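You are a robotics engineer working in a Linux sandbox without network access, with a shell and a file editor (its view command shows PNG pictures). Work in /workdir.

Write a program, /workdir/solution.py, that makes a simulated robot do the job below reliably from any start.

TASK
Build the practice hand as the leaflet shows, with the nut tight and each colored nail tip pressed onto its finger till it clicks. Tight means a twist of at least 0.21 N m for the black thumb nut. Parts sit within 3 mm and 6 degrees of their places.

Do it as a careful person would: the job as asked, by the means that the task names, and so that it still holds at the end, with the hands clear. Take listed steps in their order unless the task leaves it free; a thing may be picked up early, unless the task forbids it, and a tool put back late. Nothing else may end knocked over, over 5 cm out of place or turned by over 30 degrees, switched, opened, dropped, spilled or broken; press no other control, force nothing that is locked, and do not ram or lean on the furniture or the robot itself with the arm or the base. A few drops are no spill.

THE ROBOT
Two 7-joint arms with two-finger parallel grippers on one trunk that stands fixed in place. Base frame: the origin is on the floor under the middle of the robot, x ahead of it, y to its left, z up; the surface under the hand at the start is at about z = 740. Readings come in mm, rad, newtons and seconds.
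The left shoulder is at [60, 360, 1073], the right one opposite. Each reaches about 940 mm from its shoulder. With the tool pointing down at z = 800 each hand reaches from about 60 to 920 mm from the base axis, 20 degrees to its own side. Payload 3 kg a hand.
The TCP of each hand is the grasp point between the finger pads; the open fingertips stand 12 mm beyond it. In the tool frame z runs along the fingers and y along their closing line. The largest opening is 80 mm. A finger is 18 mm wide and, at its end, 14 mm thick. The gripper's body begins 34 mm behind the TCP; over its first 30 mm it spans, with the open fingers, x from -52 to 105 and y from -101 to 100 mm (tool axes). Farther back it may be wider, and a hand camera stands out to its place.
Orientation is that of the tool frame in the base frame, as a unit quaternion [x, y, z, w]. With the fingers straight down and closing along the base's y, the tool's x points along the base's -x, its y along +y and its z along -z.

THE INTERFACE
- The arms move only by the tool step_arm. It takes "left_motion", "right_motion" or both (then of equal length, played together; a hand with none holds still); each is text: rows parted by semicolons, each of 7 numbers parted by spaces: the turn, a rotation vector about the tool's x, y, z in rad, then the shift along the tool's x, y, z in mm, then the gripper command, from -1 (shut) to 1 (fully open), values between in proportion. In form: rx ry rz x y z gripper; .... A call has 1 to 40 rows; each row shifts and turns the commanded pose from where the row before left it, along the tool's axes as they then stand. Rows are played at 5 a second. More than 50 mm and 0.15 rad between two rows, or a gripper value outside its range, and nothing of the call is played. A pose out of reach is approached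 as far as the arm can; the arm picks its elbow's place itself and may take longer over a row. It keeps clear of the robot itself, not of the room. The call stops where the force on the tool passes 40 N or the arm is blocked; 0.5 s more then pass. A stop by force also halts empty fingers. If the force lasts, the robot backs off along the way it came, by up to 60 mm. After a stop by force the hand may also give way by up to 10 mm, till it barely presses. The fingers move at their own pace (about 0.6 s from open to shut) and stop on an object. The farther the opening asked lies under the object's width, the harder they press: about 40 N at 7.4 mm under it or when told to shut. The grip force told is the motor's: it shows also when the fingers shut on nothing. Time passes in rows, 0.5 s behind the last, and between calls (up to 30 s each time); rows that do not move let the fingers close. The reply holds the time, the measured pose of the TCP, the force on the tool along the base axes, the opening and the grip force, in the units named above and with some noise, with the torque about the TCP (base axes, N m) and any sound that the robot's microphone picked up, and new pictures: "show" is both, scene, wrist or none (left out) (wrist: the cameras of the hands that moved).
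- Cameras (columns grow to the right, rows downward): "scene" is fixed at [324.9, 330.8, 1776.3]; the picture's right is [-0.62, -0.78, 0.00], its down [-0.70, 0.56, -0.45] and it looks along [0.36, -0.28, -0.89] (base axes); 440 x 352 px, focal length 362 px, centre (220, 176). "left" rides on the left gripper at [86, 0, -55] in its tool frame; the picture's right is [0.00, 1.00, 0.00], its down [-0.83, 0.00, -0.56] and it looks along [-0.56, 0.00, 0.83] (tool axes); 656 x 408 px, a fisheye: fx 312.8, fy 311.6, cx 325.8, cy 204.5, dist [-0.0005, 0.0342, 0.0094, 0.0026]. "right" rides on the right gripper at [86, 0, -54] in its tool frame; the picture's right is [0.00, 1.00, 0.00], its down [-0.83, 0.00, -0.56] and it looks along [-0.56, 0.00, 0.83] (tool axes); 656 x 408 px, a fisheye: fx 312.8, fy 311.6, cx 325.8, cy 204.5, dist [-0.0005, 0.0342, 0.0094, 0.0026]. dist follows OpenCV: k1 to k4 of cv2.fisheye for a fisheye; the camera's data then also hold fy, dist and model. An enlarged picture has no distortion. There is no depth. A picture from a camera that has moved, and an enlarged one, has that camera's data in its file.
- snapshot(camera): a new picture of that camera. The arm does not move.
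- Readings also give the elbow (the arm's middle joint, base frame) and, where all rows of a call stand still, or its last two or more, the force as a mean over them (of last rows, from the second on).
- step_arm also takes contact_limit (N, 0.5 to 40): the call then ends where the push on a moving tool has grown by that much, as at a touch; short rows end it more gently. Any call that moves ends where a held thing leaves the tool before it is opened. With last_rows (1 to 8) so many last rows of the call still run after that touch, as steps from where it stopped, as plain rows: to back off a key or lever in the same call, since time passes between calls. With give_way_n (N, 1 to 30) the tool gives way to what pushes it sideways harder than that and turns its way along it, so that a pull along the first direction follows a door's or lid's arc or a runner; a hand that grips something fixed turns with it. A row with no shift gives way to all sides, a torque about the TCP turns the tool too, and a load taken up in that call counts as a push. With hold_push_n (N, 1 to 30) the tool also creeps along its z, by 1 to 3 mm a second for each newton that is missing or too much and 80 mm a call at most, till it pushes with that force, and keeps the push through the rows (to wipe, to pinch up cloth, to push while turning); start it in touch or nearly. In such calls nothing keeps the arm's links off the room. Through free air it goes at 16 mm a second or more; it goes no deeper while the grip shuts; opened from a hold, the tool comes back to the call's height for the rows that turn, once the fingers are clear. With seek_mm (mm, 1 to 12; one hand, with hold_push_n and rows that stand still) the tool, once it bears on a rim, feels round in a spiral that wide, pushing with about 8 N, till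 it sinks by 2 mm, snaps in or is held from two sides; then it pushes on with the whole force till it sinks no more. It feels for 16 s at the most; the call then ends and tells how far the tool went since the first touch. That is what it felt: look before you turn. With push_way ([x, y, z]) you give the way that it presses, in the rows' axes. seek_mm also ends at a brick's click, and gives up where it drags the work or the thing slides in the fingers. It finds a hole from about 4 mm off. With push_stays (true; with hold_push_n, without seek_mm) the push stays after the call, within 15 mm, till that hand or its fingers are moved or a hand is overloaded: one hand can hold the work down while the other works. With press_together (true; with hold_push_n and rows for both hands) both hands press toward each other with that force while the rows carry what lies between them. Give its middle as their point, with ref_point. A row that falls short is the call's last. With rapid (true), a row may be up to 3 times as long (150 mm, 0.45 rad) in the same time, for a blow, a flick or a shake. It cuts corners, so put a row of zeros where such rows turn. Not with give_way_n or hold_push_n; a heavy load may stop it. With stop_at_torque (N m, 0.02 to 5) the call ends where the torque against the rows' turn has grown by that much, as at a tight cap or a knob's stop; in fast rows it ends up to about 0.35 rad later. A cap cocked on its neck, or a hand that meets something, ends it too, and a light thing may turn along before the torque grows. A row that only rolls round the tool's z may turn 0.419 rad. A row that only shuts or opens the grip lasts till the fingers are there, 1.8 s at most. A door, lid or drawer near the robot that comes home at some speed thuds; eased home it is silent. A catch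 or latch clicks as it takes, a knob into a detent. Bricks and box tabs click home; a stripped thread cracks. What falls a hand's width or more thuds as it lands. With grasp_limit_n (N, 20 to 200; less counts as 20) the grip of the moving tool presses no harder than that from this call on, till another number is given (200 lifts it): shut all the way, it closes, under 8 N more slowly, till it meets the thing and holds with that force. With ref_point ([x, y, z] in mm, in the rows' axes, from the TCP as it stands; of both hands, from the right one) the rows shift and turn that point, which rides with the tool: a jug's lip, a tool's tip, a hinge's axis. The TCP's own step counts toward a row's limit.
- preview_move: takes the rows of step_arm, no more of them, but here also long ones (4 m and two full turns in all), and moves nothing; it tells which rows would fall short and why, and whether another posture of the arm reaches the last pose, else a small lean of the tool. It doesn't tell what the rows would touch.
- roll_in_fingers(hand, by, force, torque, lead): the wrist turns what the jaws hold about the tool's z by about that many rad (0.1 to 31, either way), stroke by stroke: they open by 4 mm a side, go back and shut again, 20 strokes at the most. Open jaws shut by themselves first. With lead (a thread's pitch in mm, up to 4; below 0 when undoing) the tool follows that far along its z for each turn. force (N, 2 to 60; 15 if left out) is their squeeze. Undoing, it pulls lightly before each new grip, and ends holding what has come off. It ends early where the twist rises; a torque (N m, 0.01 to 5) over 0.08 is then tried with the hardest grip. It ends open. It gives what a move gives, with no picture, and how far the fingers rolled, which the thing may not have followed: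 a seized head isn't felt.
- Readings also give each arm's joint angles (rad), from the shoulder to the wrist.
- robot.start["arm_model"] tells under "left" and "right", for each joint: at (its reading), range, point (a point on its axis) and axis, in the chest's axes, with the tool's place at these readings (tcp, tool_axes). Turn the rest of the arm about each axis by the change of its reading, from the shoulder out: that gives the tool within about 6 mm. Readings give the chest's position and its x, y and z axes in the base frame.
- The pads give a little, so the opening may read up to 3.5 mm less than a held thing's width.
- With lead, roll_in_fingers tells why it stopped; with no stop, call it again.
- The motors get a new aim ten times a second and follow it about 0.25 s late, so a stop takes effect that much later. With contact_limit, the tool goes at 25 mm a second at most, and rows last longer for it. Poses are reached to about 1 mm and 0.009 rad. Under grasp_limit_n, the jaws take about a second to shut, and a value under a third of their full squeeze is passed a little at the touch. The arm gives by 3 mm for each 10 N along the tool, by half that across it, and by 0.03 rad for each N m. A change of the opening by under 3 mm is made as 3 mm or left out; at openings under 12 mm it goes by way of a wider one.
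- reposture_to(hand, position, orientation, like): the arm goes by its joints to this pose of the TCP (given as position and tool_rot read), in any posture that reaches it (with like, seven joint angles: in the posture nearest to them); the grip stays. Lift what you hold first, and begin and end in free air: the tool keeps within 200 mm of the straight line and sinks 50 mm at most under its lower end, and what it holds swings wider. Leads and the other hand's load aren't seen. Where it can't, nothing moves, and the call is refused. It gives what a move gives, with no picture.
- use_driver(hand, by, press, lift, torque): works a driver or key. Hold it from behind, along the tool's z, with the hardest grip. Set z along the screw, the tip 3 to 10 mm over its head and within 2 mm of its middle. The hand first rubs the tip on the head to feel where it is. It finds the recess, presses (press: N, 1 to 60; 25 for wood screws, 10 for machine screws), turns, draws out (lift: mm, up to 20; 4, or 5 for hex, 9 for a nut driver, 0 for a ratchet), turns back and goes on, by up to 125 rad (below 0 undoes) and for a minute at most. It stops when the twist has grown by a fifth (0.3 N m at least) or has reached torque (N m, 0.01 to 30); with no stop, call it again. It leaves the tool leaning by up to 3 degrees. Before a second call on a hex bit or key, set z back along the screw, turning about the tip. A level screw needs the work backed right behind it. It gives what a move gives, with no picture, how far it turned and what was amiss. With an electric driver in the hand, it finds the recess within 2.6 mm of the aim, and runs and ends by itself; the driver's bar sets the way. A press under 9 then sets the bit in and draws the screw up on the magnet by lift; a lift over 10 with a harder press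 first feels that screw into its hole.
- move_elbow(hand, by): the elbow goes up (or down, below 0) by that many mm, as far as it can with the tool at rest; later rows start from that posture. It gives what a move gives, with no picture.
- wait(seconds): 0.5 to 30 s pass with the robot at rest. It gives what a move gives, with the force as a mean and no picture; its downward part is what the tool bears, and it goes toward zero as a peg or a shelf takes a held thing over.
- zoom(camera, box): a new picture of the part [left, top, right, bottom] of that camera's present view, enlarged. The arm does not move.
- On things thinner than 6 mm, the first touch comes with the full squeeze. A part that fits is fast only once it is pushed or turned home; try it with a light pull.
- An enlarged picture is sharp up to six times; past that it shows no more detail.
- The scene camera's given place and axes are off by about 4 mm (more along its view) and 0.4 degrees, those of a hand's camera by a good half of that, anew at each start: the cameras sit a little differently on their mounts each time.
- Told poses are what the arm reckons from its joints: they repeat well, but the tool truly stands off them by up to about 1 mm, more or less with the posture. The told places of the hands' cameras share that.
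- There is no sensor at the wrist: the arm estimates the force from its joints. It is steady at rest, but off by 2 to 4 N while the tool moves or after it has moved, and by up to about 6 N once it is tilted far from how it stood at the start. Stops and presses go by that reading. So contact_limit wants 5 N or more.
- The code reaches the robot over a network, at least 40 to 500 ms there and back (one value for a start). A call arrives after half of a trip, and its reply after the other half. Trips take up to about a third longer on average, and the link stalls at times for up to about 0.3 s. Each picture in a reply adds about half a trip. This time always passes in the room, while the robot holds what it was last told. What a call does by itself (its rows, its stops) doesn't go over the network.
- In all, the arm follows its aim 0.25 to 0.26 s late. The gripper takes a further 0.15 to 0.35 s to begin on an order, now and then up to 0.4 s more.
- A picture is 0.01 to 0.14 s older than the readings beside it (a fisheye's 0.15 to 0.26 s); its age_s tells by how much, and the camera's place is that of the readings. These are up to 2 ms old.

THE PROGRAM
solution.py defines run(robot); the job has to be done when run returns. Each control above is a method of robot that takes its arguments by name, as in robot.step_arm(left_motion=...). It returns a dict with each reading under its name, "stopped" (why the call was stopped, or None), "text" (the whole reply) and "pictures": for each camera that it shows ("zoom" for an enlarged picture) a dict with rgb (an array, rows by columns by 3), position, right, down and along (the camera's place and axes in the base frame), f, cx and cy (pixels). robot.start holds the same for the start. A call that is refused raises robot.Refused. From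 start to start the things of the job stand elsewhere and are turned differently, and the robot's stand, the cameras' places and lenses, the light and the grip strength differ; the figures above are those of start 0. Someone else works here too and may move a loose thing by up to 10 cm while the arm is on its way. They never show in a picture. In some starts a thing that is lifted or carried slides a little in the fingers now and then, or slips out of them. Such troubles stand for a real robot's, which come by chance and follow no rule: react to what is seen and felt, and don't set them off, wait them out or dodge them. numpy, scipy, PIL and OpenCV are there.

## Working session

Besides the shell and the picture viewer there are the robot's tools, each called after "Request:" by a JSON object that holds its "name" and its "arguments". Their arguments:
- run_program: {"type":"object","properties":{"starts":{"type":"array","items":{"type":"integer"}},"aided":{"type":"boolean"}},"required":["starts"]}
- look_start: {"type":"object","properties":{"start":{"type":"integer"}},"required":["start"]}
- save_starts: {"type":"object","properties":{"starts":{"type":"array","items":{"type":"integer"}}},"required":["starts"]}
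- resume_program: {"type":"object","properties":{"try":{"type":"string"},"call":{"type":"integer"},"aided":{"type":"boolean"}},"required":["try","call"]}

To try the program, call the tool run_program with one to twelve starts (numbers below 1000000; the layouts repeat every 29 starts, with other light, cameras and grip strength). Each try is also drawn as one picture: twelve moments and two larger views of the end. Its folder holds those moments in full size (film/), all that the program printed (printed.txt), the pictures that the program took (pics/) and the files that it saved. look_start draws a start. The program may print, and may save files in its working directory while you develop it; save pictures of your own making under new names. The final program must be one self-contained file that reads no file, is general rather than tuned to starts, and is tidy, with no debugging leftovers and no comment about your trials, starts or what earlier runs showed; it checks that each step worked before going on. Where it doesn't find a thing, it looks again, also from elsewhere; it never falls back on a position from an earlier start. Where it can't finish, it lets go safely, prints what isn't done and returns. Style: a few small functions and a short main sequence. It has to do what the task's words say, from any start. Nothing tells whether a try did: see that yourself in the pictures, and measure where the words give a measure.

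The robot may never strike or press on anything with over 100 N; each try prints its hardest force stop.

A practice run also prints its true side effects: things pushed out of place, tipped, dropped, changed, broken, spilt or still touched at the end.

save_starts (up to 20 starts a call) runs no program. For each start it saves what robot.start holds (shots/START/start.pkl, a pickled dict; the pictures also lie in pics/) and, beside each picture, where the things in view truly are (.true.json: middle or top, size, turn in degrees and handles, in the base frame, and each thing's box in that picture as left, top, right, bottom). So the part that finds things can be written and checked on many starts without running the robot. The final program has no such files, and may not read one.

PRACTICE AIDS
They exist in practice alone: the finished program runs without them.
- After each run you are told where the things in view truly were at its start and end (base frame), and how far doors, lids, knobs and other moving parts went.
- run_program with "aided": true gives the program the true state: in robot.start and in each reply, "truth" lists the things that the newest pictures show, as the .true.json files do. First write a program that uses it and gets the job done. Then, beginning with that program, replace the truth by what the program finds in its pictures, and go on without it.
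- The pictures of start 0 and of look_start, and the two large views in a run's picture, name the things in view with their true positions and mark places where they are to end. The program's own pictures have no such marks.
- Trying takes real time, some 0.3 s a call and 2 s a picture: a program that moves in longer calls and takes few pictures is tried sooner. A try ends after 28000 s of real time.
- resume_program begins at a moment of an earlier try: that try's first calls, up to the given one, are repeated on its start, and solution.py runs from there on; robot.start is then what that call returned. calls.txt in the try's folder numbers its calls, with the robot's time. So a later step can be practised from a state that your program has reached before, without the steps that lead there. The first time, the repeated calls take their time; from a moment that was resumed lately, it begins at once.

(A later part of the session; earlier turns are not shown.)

Request:
{"name": "run_program", "arguments": {"starts": [77,78,79,80,81,82,83,84,85,86,87,88]}}

```text
start 77: the program ran to its end; ended at 891 s after 355 calls; force stops 0; side effects: none; picture: runs/041_start77/film.png
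truly, at the start (base frame, mm): practice hand palm middle [471.0, 89.0, 749.0], turned -131.0 degrees; practice hand cover middle [794.0, 457.0, 746.0], turned 167.0 degrees; practice thumb middle [792.0, -291.0, 749.0], turned -28.0 degrees; practice index finger middle [724.0, -475.0, 749.0], turned -128.0 degrees; practice middle finger middle [461.0, -392.0, 749.0], turned 14.0 degrees; practice ring finger middle [632.0, -192.0, 749.0], turned 134.0 degrees; practice little finger middle [621.0, -290.0, 749.0], turned -149.0 degrees; black thumb nut middle [605.0, 301.0, 748.0], turned 112.0 degrees; teal nail tip middle [761.0, 160.0, 762.0], turned -94.0 degrees; red nail tip middle [769.0, 295.0, 762.0], turned -94.0 degrees; pink nail tip middle [764.0, 205.0, 762.0], turned -94.0 degrees; purple nail tip middle [758.0, 115.0, 762.0], turned -94.0 degrees; orange nail tip middle [766.0, 250.0, 762.0], turned -94.0 degrees; nail tip holder middle [765.0, 205.0, 751.0], turned -94.0 degrees
truly, at the end (base frame, mm): practice hand palm middle [695.0, -40.0, 771.0], turned -90.0 degrees; practice hand cover middle [695.0, -41.0, 786.0], turned -90.0 degrees; practice thumb middle [673.0, 17.0, 775.0], turned -148.0 degrees; practice index finger middle [623.0, 3.0, 775.0], turned -113.0 degrees; practice middle finger middle [616.0, -26.0, 775.0], turned -96.0 degrees; practice ring finger middle [620.0, -56.0, 775.0], turned -80.0 degrees; practice little finger middle [631.0, -83.0, 775.0], turned -62.0 degrees; black thumb nut middle [691.0, -40.0, 801.0], turned 48.0 degrees; teal nail tip middle [656.0, 49.0, 782.0], turned -147.0 degrees; red nail tip middle [582.0, 18.0, 782.0], turned -113.0 degrees; pink nail tip middle [570.0, -21.0, 782.0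], turned -97.0 degrees; purple nail tip middle [576.0, -63.0, 782.0], turned -81.0 degrees; orange nail tip middle [596.0, -98.0, 782.0], turned -64.0 degrees
cover: it has been moved; looking for it again
The hand is built.

start 78: the program ran to its end; ended at 1125 s after 503 calls; force stops 0; side effects: none; picture: runs/041_start78/film.png
truly, at the start (base frame, mm): practice hand palm middle [706.0, 263.0, 749.0], turned -123.0 degrees; practice hand cover middle [853.0, 480.0, 746.0], turned -124.0 degrees; practice thumb middle [805.0, -164.0, 749.0], turned 120.0 degrees; practice index finger middle [634.0, -423.0, 749.0], turned -66.0 degrees; practice middle finger middle [891.0, -392.0, 749.0], turned -176.0 degrees; practice ring finger middle [630.0, -315.0, 749.0], turned -107.0 degrees; practice little finger middle [716.0, -227.0, 749.0], turned -85.0 degrees; black thumb nut middle [605.0, 493.0, 748.0], turned 53.0 degrees; teal nail tip middle [849.0, 233.0, 762.0], turned -82.0 degrees; red nail tip middle [829.0, 366.0, 762.0], turned -82.0 degrees; pink nail tip middle [842.0, 277.0, 762.0], turned -82.0 degrees; purple nail tip middle [855.0, 188.0, 762.0], turned -82.0 degrees; orange nail tip middle [836.0, 322.0, 762.0], turned -82.0 degrees; nail tip holder middle [844.0, 278.0, 751.0], turned -82.0 degrees; leaflet middle [972.0, -64.0, 873.0], turned -89.0 degrees
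truly, at the end (base frame, mm): practice hand palm middle [745.0, 10.0, 771.0], turned -90.0 degrees; practice hand cover middle [744.0, 9.0, 786.0], turned -90.0 degrees; practice thumb middle [723.0, 67.0, 775.0], turned -147.0 degrees; practice index finger middle [674.0, 53.0, 775.0], turned -112.0 degrees; practice middle finger middle [666.0, 24.0, 775.0], turned -96.0 degrees; practice ring finger middle [670.0, -5.0, 775.0], turned -81.0 degrees; practice little finger middle [680.0, -33.0, 775.0], turned -63.0 degrees; black thumb nut middle [741.0, 10.0, 801.0], turned 6.0 degrees; teal nail tip middle [706.0, 99.0, 782.0], turned -146.0 degrees; red nail tip middle [633.0, 67.0, 782.0], turned -113.0 degrees; pink nail tip middle [619.0, 29.0, 782.0], turned -96.0 degrees; purple nail tip middle [626.0, -12.0, 782.0], turned -81.0 degrees; orange nail tip middle [645.0, -47.0, 782.0], turned -64.0 degrees
palm: it has been moved; looking for it again
palm: it slipped out of the jaws; looking for it again
pink: it slipped out of the jaws; looking for it again
The hand is built.

start 79: the program ran to its end; ended at 1109 s after 394 calls; force stops 0; side effects: none; picture: runs/041_start79/film.png
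truly, at the start (base frame, mm): practice hand palm middle [543.0, 195.0, 749.0], turned 115.0 degrees; practice hand cover middle [598.0, 325.0, 746.0], turned 4.0 degrees; practice thumb middle [775.0, -412.0, 749.0], turned -127.0 degrees; practice index finger middle [475.0, -56.0, 749.0], turned -7.0 degrees; practice middle finger middle [654.0, -234.0, 749.0], turned 153.0 degrees; practice ring finger middle [767.0, -103.0, 749.0], turned 81.0 degrees; practice little finger middle [501.0, -231.0, 749.0], turned -63.0 degrees; black thumb nut middle [818.0, 274.0, 748.0], turned -138.0 degrees; teal nail tip middle [747.0, 224.0, 762.0], turned -87.0 degrees; red nail tip middle [741.0, 359.0, 762.0], turned -87.0 degrees; pink nail tip middle [745.0, 269.0, 762.0], turned -87.0 degrees; purple nail tip middle [750.0, 179.0, 762.0], turned -87.0 degrees; orange nail tip middle [743.0, 314.0, 762.0], turned -87.0 degrees; nail tip holder middle [747.0, 269.0, 751.0], turned -87.0 degrees; leaflet middle [934.0, 17.0, 873.0], turned -89.0 degrees
truly, at the end (base frame, mm): practice hand palm middle [695.0, 10.0, 771.0], turned -90.0 degrees; practice hand cover middle [695.0, 10.0, 786.0], turned -90.0 degrees; practice thumb middle [673.0, 67.0, 775.0], turned -148.0 degrees; practice index finger middle [622.0, 53.0, 775.0], turned -112.0 degrees; practice middle finger middle [616.0, 24.0, 775.0], turned -96.0 degrees; practice ring finger middle [619.0, -6.0, 775.0], turned -80.0 degrees; practice little finger middle [630.0, -33.0, 775.0], turned -63.0 degrees; black thumb nut middle [691.0, 10.0, 801.0], turned 166.0 degrees; teal nail tip middle [656.0, 99.0, 782.0], turned -146.0 degrees; red nail tip middle [581.0, 67.0, 782.0], turned -112.0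 degrees; pink nail tip middle [569.0, 28.0, 782.0], turned -96.0 degrees; purple nail tip middle [575.0, -13.0, 782.0], turned -80.0 degrees; orange nail tip middle [595.0, -47.0, 782.0], turned -63.0 degrees
orange: it does not go in; looking for it again
The hand is built.

start 80: the program ran to its end; ended at 1035 s after 370 calls; force stops 0; side effects: none; picture: runs/041_start80/film.png
truly, at the start (base frame, mm): practice hand palm middle [614.0, 251.0, 749.0], turned -160.0 degrees; practice hand cover middle [572.0, 391.0, 746.0], turned 75.0 degrees; practice thumb middle [844.0, -177.0, 749.0], turned -3.0 degrees; practice index finger middle [614.0, -288.0, 749.0], turned 148.0 degrees; practice middle finger middle [756.0, -125.0, 749.0], turned -135.0 degrees; practice ring finger middle [623.0, -83.0, 749.0], turned 46.0 degrees; practice little finger middle [623.0, -174.0, 749.0], turned 101.0 degrees; black thumb nut middle [695.0, 447.0, 748.0], turned 82.0 degrees; teal nail tip middle [783.0, 284.0, 762.0], turned -94.0 degrees; red nail tip middle [792.0, 419.0, 762.0], turned -94.0 degrees; pink nail tip middle [786.0, 329.0, 762.0], turned -94.0 degrees; purple nail tip middle [780.0, 239.0, 762.0], turned -94.0 degrees; orange nail tip middle [789.0, 374.0, 762.0], turned -94.0 degrees; nail tip holder middle [788.0, 329.0, 751.0], turned -94.0 degrees
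truly, at the end (base frame, mm): practice hand palm middle [695.0, 60.0, 771.0], turned -90.0 degrees; practice hand cover middle [694.0, 60.0, 786.0], turned -90.0 degrees; practice thumb middle [673.0, 116.0, 775.0], turned -148.0 degrees; practice index finger middle [623.0, 102.0, 775.0], turned -112.0 degrees; practice middle finger middle [616.0, 73.0, 775.0], turned -96.0 degrees; practice ring finger middle [620.0, 44.0, 775.0], turned -80.0 degrees; practice little finger middle [630.0, 17.0, 775.0], turned -64.0 degrees; black thumb nut middle [691.0, 60.0, 801.0], turned 44.0 degrees; teal nail tip middle [657.0, 148.0, 782.0], turned -148.0 degrees; red nail tip middle [582.0, 117.0, 782.0], turned -112.0 degrees; pink nail tip middle [570.0, 78.0, 782.0], turned -96.0 degrees; purple nail tip middle [576.0, 37.0, 782.0], turned -80.0 degrees; orange nail tip middle [594.0, 4.0, 782.0], turned -65.0 degrees
middle: it has been moved; looking for it again
The hand is built.

start 81: the program ran to its end; ended at 1163 s after 481 calls; force stops 1, the hardest at 40 N; side effects: none; picture: runs/041_start81/film.png
truly, at the start (base frame, mm): practice hand palm middle [493.0, 243.0, 749.0], turned -97.0 degrees; practice hand cover middle [549.0, 440.0, 746.0], turned 141.0 degrees; practice thumb middle [484.0, -140.0, 749.0], turned 162.0 degrees; practice index finger middle [643.0, -225.0, 749.0], turned 47.0 degrees; practice middle finger middle [662.0, -114.0, 749.0], turned -161.0 degrees; practice ring finger middle [534.0, -28.0, 749.0], turned -74.0 degrees; practice little finger middle [656.0, -383.0, 749.0], turned 177.0 degrees; black thumb nut middle [765.0, 564.0, 748.0], turned -70.0 degrees; teal nail tip middle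 [688.0, 397.0, 762.0], turned -90.0 degrees; red nail tip middle [688.0, 532.0, 762.0], turned -90.0 degrees; pink nail tip middle [688.0, 442.0, 762.0], turned -90.0 degrees; purple nail tip middle [688.0, 352.0, 762.0], turned -90.0 degrees; orange nail tip middle [688.0, 487.0, 762.0], turned -90.0 degrees; nail tip holder middle [690.0, 442.0, 751.0], turned -90.0 degrees
truly, at the end (base frame, mm): practice hand palm middle [695.0, 110.0, 771.0], turned -89.0 degrees; practice hand cover middle [694.0, 109.0, 786.0], turned -90.0 degrees; practice thumb middle [673.0, 167.0, 775.0], turned -149.0 degrees; practice index finger middle [622.0, 153.0, 775.0], turned -112.0 degrees; practice middle finger middle [615.0, 123.0, 775.0], turned -95.0 degrees; practice ring finger middle [619.0, 95.0, 775.0], turned -82.0 degrees; practice little finger middle [629.0, 67.0, 775.0], turned -64.0 degrees; black thumb nut middle [691.0, 110.0, 801.0], turned -111.0 degrees; teal nail tip middle [656.0, 199.0, 782.0], turned -147.0 degrees; red nail tip middle [581.0, 167.0, 782.0], turned -113.0 degrees; pink nail tip middle [688.0, 442.0, 762.0], turned -90.0 degrees; purple nail tip middle [586.0, 71.0, 770.0], turned -137.0 degrees; orange nail tip middle [595.0, 53.0, 782.0], turned -64.0 degrees; nail tip holder middle [690.0, 442.0, 751.0], turned -90.0 degrees
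middle: it slipped out of the jaws; looking for it again
cover: it slipped out of the jaws; looking for it again
nut: it has been moved; looking for it again
red: it slipped out of the jaws; looking for it again
teal: it does not go in; looking for it again
orange: it slipped out of the jaws; looking for it again
orange: it does not go in; looking for it again
purple: it slipped out of the jaws; looking for it again
purple: the jaws did not get it; looking for it again
Not done: purple, pink - there is no way to get at it

start 82: the program ran to its end; ended at 968 s after 405 calls; force stops 0; side effects: none; picture: runs/041_start82/film.png
truly, at the start (base frame, mm): practice hand palm middle [566.0, 250.0, 749.0], turned 86.0 degrees; practice hand cover middle [528.0, 420.0, 746.0], turned 170.0 degrees; practice thumb middle [826.0, -17.0, 749.0], turned -50.0 degrees; practice index finger middle [620.0, -304.0, 749.0], turned -153.0 degrees; practice middle finger middle [728.0, -232.0, 749.0], turned -156.0 degrees; practice ring finger middle [494.0, -104.0, 749.0], turned -126.0 degrees; practice little finger middle [659.0, -80.0, 749.0], turned 103.0 degrees; black thumb nut middle [630.0, 495.0, 748.0], turned -43.0 degrees; teal nail tip middle [786.0, 326.0, 762.0], turned -79.0 degrees; red nail tip middle [760.0, 458.0, 762.0], turned -79.0 degrees; pink nail tip middle [778.0, 370.0, 762.0], turned -79.0 degrees; purple nail tip middle [795.0, 281.0, 762.0], turned -79.0 degrees; orange nail tip middle [769.0, 414.0, 762.0], turned -79.0 degrees; nail tip holder middle [779.0, 370.0, 751.0], turned -79.0 degrees
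truly, at the end (base frame, mm): practice hand palm middle [695.0, 60.0, 771.0], turned -90.0 degrees; practice hand cover middle [694.0, 60.0, 786.0], turned -90.0 degrees; practice thumb middle [673.0, 117.0, 775.0], turned -148.0 degrees; practice index finger middle [623.0, 103.0, 775.0], turned -112.0 degrees; practice middle finger middle [615.0, 74.0, 775.0], turned -96.0 degrees; practice ring finger middle [620.0, 44.0, 775.0], turned -80.0 degrees; practice little finger middle [630.0, 17.0, 775.0], turned -64.0 degrees; black thumb nut middle [691.0, 60.0, 801.0], turned -84.0 degrees; teal nail tip middle [657.0, 149.0, 782.0], turned -147.0 degrees; red nail tip middle [582.0, 117.0, 782.0], turned -112.0 degrees; pink nail tip middle [569.0, 79.0, 782.0], turned -97.0 degrees; purple nail tip middle [576.0, 37.0, 782.0], turned -81.0 degrees; orange nail tip middle [595.0, 3.0, 782.0], turned -64.0 degrees
index: it slipped out of the jaws; looking for it again
The hand is built.

start 83: the program ran to its end; ended at 959 s after 400 calls; force stops 0; side effects: none; picture: runs/041_start83/film.png
truly, at the start (base frame, mm): practice hand palm middle [637.0, 135.0, 749.0], turned 75.0 degrees; practice hand cover middle [442.0, 235.0, 746.0], turned 34.0 degrees; practice thumb middle [439.0, -275.0, 749.0], turned 161.0 degrees; practice index finger middle [599.0, -439.0, 749.0], turned 117.0 degrees; practice middle finger middle [720.0, -315.0, 749.0], turned 46.0 degrees; practice ring finger middle [618.0, -219.0, 749.0], turned -43.0 degrees; practice little finger middle [613.0, -351.0, 749.0], turned 36.0 degrees; black thumb nut middle [798.0, 462.0, 748.0], turned 34.0 degrees; teal nail tip middle [760.0, 211.0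, 762.0], turned -102.0 degrees; red nail tip middle [789.0, 343.0, 762.0], turned -102.0 degrees; pink nail tip middle [770.0, 255.0, 762.0], turned -102.0 degrees; purple nail tip middle [750.0, 167.0, 762.0], turned -102.0 degrees; orange nail tip middle [779.0, 299.0, 762.0], turned -102.0 degrees; nail tip holder middle [771.0, 255.0, 751.0], turned -102.0 degrees; leaflet middle [954.0, -120.0, 873.0], turned -84.0 degrees
truly, at the end (base frame, mm): practice hand palm middle [695.0, -40.0, 771.0], turned -89.0 degrees; practice hand cover middle [694.0, -41.0, 786.0], turned -90.0 degrees; practice thumb middle [673.0, 17.0, 775.0], turned -149.0 degrees; practice index finger middle [623.0, 2.0, 775.0], turned -112.0 degrees; practice middle finger middle [616.0, -27.0, 775.0], turned -97.0 degrees; practice ring finger middle [619.0, -56.0, 775.0], turned -80.0 degrees; practice little finger middle [630.0, -84.0, 775.0], turned -63.0 degrees; black thumb nut middle [691.0, -40.0, 801.0], turned -19.0 degrees; teal nail tip middle [657.0, 49.0, 782.0], turned -148.0 degrees; red nail tip middle [582.0, 16.0, 782.0], turned -113.0 degrees; pink nail tip middle [569.0, -22.0, 782.0], turned -98.0 degrees; purple nail tip middle [576.0, -63.0, 782.0], turned -81.0 degrees; orange nail tip middle [595.0, -97.0, 782.0], turned -64.0 degrees
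palm: something is in the way of the jaws; looking for it again
The hand is built.

start 84: the program ran to its end; ended at 977 s after 362 calls; force stops 0; side effects: none; picture: runs/041_start84/film.png
truly, at the start (base frame, mm): practice hand palm middle [595.0, 220.0, 749.0], turned -90.0 degrees; practice hand cover middle [502.0, 379.0, 746.0], turned 21.0 degrees; practice thumb middle [591.0, -467.0, 749.0], turned 79.0 degrees; practice index finger middle [528.0, -325.0, 749.0], turned -69.0 degrees; practice middle finger middle [726.0, -146.0, 749.0], turned 20.0 degrees; practice ring finger middle [525.0, -163.0, 749.0], turned -116.0 degrees; practice little finger middle [781.0, -265.0, 749.0], turned 114.0 degrees; black thumb nut middle [416.0, 177.0, 748.0], turned -46.0 degrees; teal nail tip middle [708.0, 228.0, 762.0], turned -84.0 degrees; red nail tip middle [693.0, 362.0, 762.0], turned -84.0 degrees; pink nail tip middle [703.0, 273.0, 762.0], turned -84.0 degrees; purple nail tip middle [713.0, 183.0, 762.0], turned -84.0 degrees; orange nail tip middle [698.0, 317.0, 762.0], turned -84.0 degrees; leaflet middle [915.0, 40.0, 873.0], turned -103.0 degrees; nail tip holder middle [705.0, 273.0, 751.0], turned -84.0 degrees
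truly, at the end (base frame, mm): practice hand palm middle [645.0, 10.0, 771.0], turned -90.0 degrees; practice hand cover middle [644.0, 9.0, 786.0], turned -90.0 degrees; practice thumb middle [623.0, 67.0, 775.0], turned -147.0 degrees; practice index finger middle [573.0, 53.0, 775.0], turned -112.0 degrees; practice middle finger middle [567.0, 24.0, 775.0], turned -96.0 degrees; practice ring finger middle [570.0, -6.0, 775.0], turned -80.0 degrees; practice little finger middle [580.0, -32.0, 775.0], turned -63.0 degrees; black thumb nut middle [641.0, 10.0, 801.0], turned -96.0 degrees; teal nail tip middle [606.0, 99.0, 782.0], turned -147.0 degrees; red nail tip middle [532.0, 67.0, 782.0], turned -112.0 degrees; pink nail tip middle [520.0, 29.0, 782.0], turned -96.0 degrees; purple nail tip middle [526.0, -13.0, 782.0], turned -81.0 degrees; orange nail tip middle [545.0, -46.0, 782.0], turned -65.0 degrees; nail tip holder middle [705.0, 273.0, 751.0], turned -84.0 degrees
The hand is built.

start 85: the program ran to its end; ended at 1200 s after 485 calls; force stops 0; side effects: none; picture: runs/041_start85/film.png
truly, at the start (base frame, mm): practice hand palm middle [598.0, 160.0, 749.0], turned -120.0 degrees; practice hand cover middle [603.0, 337.0, 746.0], turned -130.0 degrees; practice thumb middle [754.0, -471.0, 749.0], turned 143.0 degrees; practice index finger middle [483.0, -422.0, 749.0], turned -179.0 degrees; practice middle finger middle [773.0, -170.0, 749.0], turned 99.0 degrees; practice ring finger middle [821.0, -70.0, 749.0], turned -5.0 degrees; practice little finger middle [633.0, -329.0, 749.0], turned -16.0 degrees; black thumb nut middle [754.0, 425.0, 748.0], turned -160.0 degrees; teal nail tip middle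 [759.0, 171.0, 762.0], turned -114.0 degrees; red nail tip middle [813.0, 295.0, 762.0], turned -114.0 degrees; pink nail tip middle [777.0, 212.0, 762.0], turned -114.0 degrees; purple nail tip middle [741.0, 130.0, 762.0], turned -114.0 degrees; orange nail tip middle [795.0, 253.0, 762.0], turned -114.0 degrees; nail tip holder middle [778.0, 212.0, 751.0], turned -114.0 degrees
truly, at the end (base frame, mm): practice hand palm middle [695.0, -40.0, 771.0], turned -90.0 degrees; practice hand cover middle [695.0, -41.0, 786.0], turned -90.0 degrees; practice thumb middle [673.0, 17.0, 775.0], turned -147.0 degrees; practice index finger middle [623.0, 3.0, 775.0], turned -112.0 degrees; practice middle finger middle [616.0, -27.0, 775.0], turned -96.0 degrees; practice ring finger middle [620.0, -56.0, 775.0], turned -80.0 degrees; practice little finger middle [630.0, -83.0, 775.0], turned -63.0 degrees; black thumb nut middle [691.0, -40.0, 801.0], turned 143.0 degrees; teal nail tip middle [656.0, 49.0, 782.0], turned -147.0 degrees; red nail tip middle [582.0, 17.0, 782.0], turned -112.0 degrees; pink nail tip middle [569.0, -21.0, 782.0], turned -97.0 degrees; purple nail tip middle [576.0, -63.0, 782.0], turned -79.0 degrees; orange nail tip middle [595.0, -96.0, 782.0], turned -65.0 degrees
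palm: it slipped out of the jaws; looking for it again
middle: it slipped out of the jaws; looking for it again
teal: it does not go in; looking for it again
orange: it slipped out of the jaws; looking for it again
The hand is built.

start 86: the program ran to its end; ended at 914 s after 368 calls; force stops 0; side effects: none; picture: runs/041_start86/film.png
truly, at the start (base frame, mm): practice hand palm middle [551.0, 222.0, 749.0], turned 40.0 degrees; practice hand cover middle [557.0, 404.0, 746.0], turned 120.0 degrees; practice thumb middle [711.0, -470.0, 749.0], turned -155.0 degrees; practice index finger middle [695.0, -339.0, 749.0], turned -130.0 degrees; practice middle finger middle [686.0, -236.0, 749.0], turned 105.0 degrees; practice ring finger middle [571.0, -174.0, 749.0], turned -85.0 degrees; practice little finger middle [467.0, -115.0, 749.0], turned -56.0 degrees; black thumb nut middle [685.0, 177.0, 748.0], turned 113.0 degrees; teal nail tip middle [776.0, 189.0, 762.0], turned -96.0 degrees; red nail tip middle [791.0, 323.0, 762.0], turned -96.0 degrees; pink nail tip middle [781.0, 233.0, 762.0], turned -96.0 degrees; purple nail tip middle [771.0, 144.0, 762.0], turned -96.0 degrees; orange nail tip middle [786.0, 278.0, 762.0], turned -96.0 degrees; leaflet middle [950.0, -122.0, 873.0], turned -79.0 degrees
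truly, at the end (base frame, mm): practice hand palm middle [695.0, -40.0, 771.0], turned -91.0 degrees; practice hand cover middle [695.0, -40.0, 786.0], turned -90.0 degrees; practice thumb middle [674.0, 17.0, 775.0], turned -147.0 degrees; practice index finger middle [624.0, 4.0, 775.0], turned -111.0 degrees; practice middle finger middle [616.0, -26.0, 775.0], turned -95.0 degrees; practice ring finger middle [619.0, -55.0, 775.0], turned -79.0 degrees; practice little finger middle [629.0, -82.0, 775.0], turned -63.0 degrees; black thumb nut middle [691.0, -40.0, 801.0], turned 55.0 degrees; teal nail tip middle [657.0, 49.0, 782.0], turned -147.0 degrees; red nail tip middle [582.0, 17.0, 782.0], turned -111.0 degrees; pink nail tip middle [569.0, -21.0, 782.0], turned -96.0 degrees; purple nail tip middle [576.0, -62.0, 782.0], turned -80.0 degrees; orange nail tip middle [595.0, -96.0, 782.0], turned -64.0 degrees
red: it slipped out of the jaws; looking for it again
The hand is built.

start 87: the program ran to its end; ended at 1157 s after 465 calls; force stops 0; side effects: none; picture: runs/041_start87/film.png
truly, at the start (base frame, mm): practice hand palm middle [651.0, 340.0, 749.0], turned -58.0 degrees; practice hand cover middle [454.0, 380.0, 746.0], turned 32.0 degrees; practice thumb middle [714.0, -290.0, 749.0], turned -86.0 degrees; practice index finger middle [836.0, -197.0, 749.0], turned 58.0 degrees; practice middle finger middle [476.0, 71.0, 749.0], turned 111.0 degrees; practice ring finger middle [648.0, -68.0, 749.0], turned 35.0 degrees; practice little finger middle [518.0, -66.0, 749.0], turned -120.0 degrees; black thumb nut middle [627.0, 461.0, 748.0], turned -142.0 degrees; teal nail tip middle [768.0, 325.0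, 762.0], turned -90.0 degrees; red nail tip middle [768.0, 460.0, 762.0], turned -90.0 degrees; pink nail tip middle [768.0, 370.0, 762.0], turned -90.0 degrees; purple nail tip middle [768.0, 280.0, 762.0], turned -90.0 degrees; orange nail tip middle [768.0, 415.0, 762.0], turned -90.0 degrees; nail tip holder middle [770.0, 370.0, 751.0], turned -90.0 degrees
truly, at the end (base frame, mm): practice hand palm middle [695.0, 110.0, 771.0], turned -90.0 degrees; practice hand cover middle [695.0, 110.0, 786.0], turned -90.0 degrees; practice thumb middle [673.0, 166.0, 775.0], turned -148.0 degrees; practice index finger middle [623.0, 153.0, 775.0], turned -112.0 degrees; practice middle finger middle [616.0, 123.0, 775.0], turned -96.0 degrees; practice ring finger middle [619.0, 94.0, 775.0], turned -79.0 degrees; practice little finger middle [629.0, 67.0, 775.0], turned -62.0 degrees; black thumb nut middle [691.0, 110.0, 801.0], turned 173.0 degrees; teal nail tip middle [657.0, 199.0, 782.0], turned -147.0 degrees; red nail tip middle [582.0, 168.0, 782.0], turned -113.0 degrees; pink nail tip middle [569.0, 128.0, 782.0], turned -96.0 degrees; purple nail tip middle [576.0, 87.0, 782.0], turned -81.0 degrees; orange nail tip middle [595.0, 52.0, 782.0], turned -64.0 degrees
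cover: it slipped out of the jaws; looking for it again
red: it slipped out of the jaws; looking for it again
red: it has slid in the jaws; looking for it again
red: it slipped out of the jaws; looking for it again
The hand is built.

start 88: the program ran to its end; ended at 1435 s after 519 calls; force stops 0; side effects: none; picture: runs/041_start88/film.png
truly, at the start (base frame, mm): practice hand palm middle [551.0, 94.0, 749.0], turned 6.0 degrees; practice hand cover middle [666.0, 377.0, 746.0], turned -15.0 degrees; practice thumb middle [856.0, -60.0, 749.0], turned -10.0 degrees; practice index finger middle [593.0, -258.0, 749.0], turned -13.0 degrees; practice middle finger middle [860.0, -430.0, 749.0], turned 63.0 degrees; practice ring finger middle [847.0, -167.0, 749.0], turned 172.0 degrees; practice little finger middle [467.0, -301.0, 749.0], turned 138.0 degrees; black thumb nut middle [644.0, 122.0, 748.0], turned -122.0 degrees; teal nail tip middle [823.0, 156.0, 762.0], turned -101.0 degrees; red nail tip middle [849.0, 289.0, 762.0], turned -101.0 degrees; pink nail tip middle [832.0, 200.0, 762.0], turned -101.0 degrees; purple nail tip middle [815.0, 112.0, 762.0], turned -101.0 degrees; orange nail tip middle [840.0, 245.0, 762.0], turned -101.0 degrees; nail tip holder middle [833.0, 200.0, 751.0], turned -101.0 degrees
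truly, at the end (base frame, mm): practice hand palm middle [745.0, -90.0, 771.0], turned -90.0 degrees; practice hand cover middle [745.0, -91.0, 786.0], turned -90.0 degrees; practice thumb middle [723.0, -33.0, 775.0], turned -147.0 degrees; practice index finger middle [673.0, -47.0, 775.0], turned -111.0 degrees; practice middle finger middle [666.0, -76.0, 775.0], turned -96.0 degrees; practice ring finger middle [669.0, -105.0, 775.0], turned -79.0 degrees; practice little finger middle [679.0, -132.0, 775.0], turned -64.0 degrees; black thumb nut middle [741.0, -90.0, 801.0], turned -116.0 degrees; teal nail tip middle [706.0, -1.0, 782.0], turned -146.0 degrees; red nail tip middle [632.0, -34.0, 782.0], turned -112.0 degrees; pink nail tip middle [619.0, -72.0, 782.0], turned -96.0 degrees; purple nail tip middle [626.0, -113.0, 782.0], turned -80.0 degrees; orange nail tip middle [644.0, -146.0, 782.0], turned -66.0 degrees
cover: it has been moved; looking for it again
The hand is built.
```

```bash
cd /workdir && cmp solution.py old/final041.py && echo same; ls runs/041_start81 runs/041_start81/film; ls runs/041_start81/pics | tail -60 | tr '\n' ' '; echo; tail -75 runs/041_start81/calls.txt | cut -c1-220
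```

```text
same
runs/041_start81:
calls.txt
film
film.png
pics
printed.txt
solution.py

runs/041_start81/film:
00_0s.png
01_55s.png
02_87s.png
03_133s.png
04_171s.png
05_246s.png
06_312s.png
07_434s.png
08_592s.png
09_856s.png
10_1004s.png
11_1163s.png
453_right.json 453_right.png 454_zoom.json 454_zoom.png 457_zoom.json 457_zoom.png 460_zoom.json 460_zoom.png 463_zoom.json 463_zoom.png 468_zoom.json 468_zoom.png 469_zoom.json 469_zoom.png 477_zoom.json 477_zoom.png 478_zoom.json 478_zoom.png 480_zoom.json 480_zoom.png 481_zoom.json 481_zoom.png 485_zoom.json 485_zoom.png 487_left.json 487_left.png 488_zoom.json 488_zoom.png 491_zoom.json 491_zoom.png 494_zoom.json 494_zoom.png 499_left.json 499_left.png 501_left.json 501_left.png 502_zoom.json 502_zoom.png 504_zoom.json 504_zoom.png 506_zoom.json 506_zoom.png 509_zoom.json 509_zoom.png 514_left.json 514_left.png 516_left.json 516_left.png 517_zoom.json 517_zoom.png 519_zoom.json 519_zoom.png 526_left.json 526_left.png 528_left.json 528_left.png 529_zoom.json 529_zoom.png 531_zoom.json 531_zoom.png 
407 1004.0 s step_arm
408 1004.1 s zoom
409 1009.3 s step_arm
410 1013.2 s step_arm
411 1013.3 s zoom
412 1015.1 s step_arm
413 1017.8 s step_arm
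414 1017.9 s zoom
415 1019.3 s step_arm
416 1020.5 s step_arm
417 1021.9 s step_arm
418 1024.8 s step_arm
419 1024.9 s zoom
420 1025.3 s zoom
421 1026.9 s step_arm
422 1028.5 s step_arm
423 1035.7 s step_arm
424 1036.9 s step_arm
425 1039.5 s step_arm
426 1042.1 s step_arm
427 1044.3 s step_arm
428 1044.4 s zoom
429 1044.7 s zoom
430 1046.5 s step_arm
431 1046.6 s zoom
432 1046.9 s zoom
433 1049.2 s step_arm
434 1051.4 s step_arm
435 1052.9 s step_arm
436 1053.0 s zoom
437 1055.9 s step_arm
438 1056.0 s snapshot
439 1056.2 s zoom
440 1060.8 s step_arm
441 1060.8 s zoom
442 1062.7 s step_arm
443 1065.1 s step_arm
444 1065.2 s zoom
445 1066.7 s step_arm
446 1068.1 s step_arm
447 1075.1 s step_arm
448 1076.4 s step_arm
449 1076.5 s snapshot
450 1077.8 s step_arm
451 1078.0 s snapshot
452 1078.5 s zoom
453 1083.5 s step_arm
454 1083.6 s zoom
455 1088.7 s step_arm
456 1088.8 s zoom
457 1090.8 s step_arm
458 1093.2 s step_arm
459 1093.3 s zoom
460 1095.0 s step_arm
461 1096.2 s step_arm
462 1098.5 s step_arm
463 1101.9 s step_arm
464 1102.0 s snapshot
465 1103.4 s step_arm
466 1103.5 s snapshot
467 1104.0 s zoom
468 1109.2 s step_arm
469 1109.3 s zoom
470 1117.0 s step_arm
471 1119.7 s step_arm
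472 1123.5 s step_arm
473 1125.5 s step_arm
474 1128.8 s step_arm
475 1128.9 s snapshot
476 1130.2 s step_arm
477 1130.4 s snapshot
478 1130.9 s zoom
479 1135.8 s step_arm
480 1135.9 s zoom
481 1163.0 s step_arm
```

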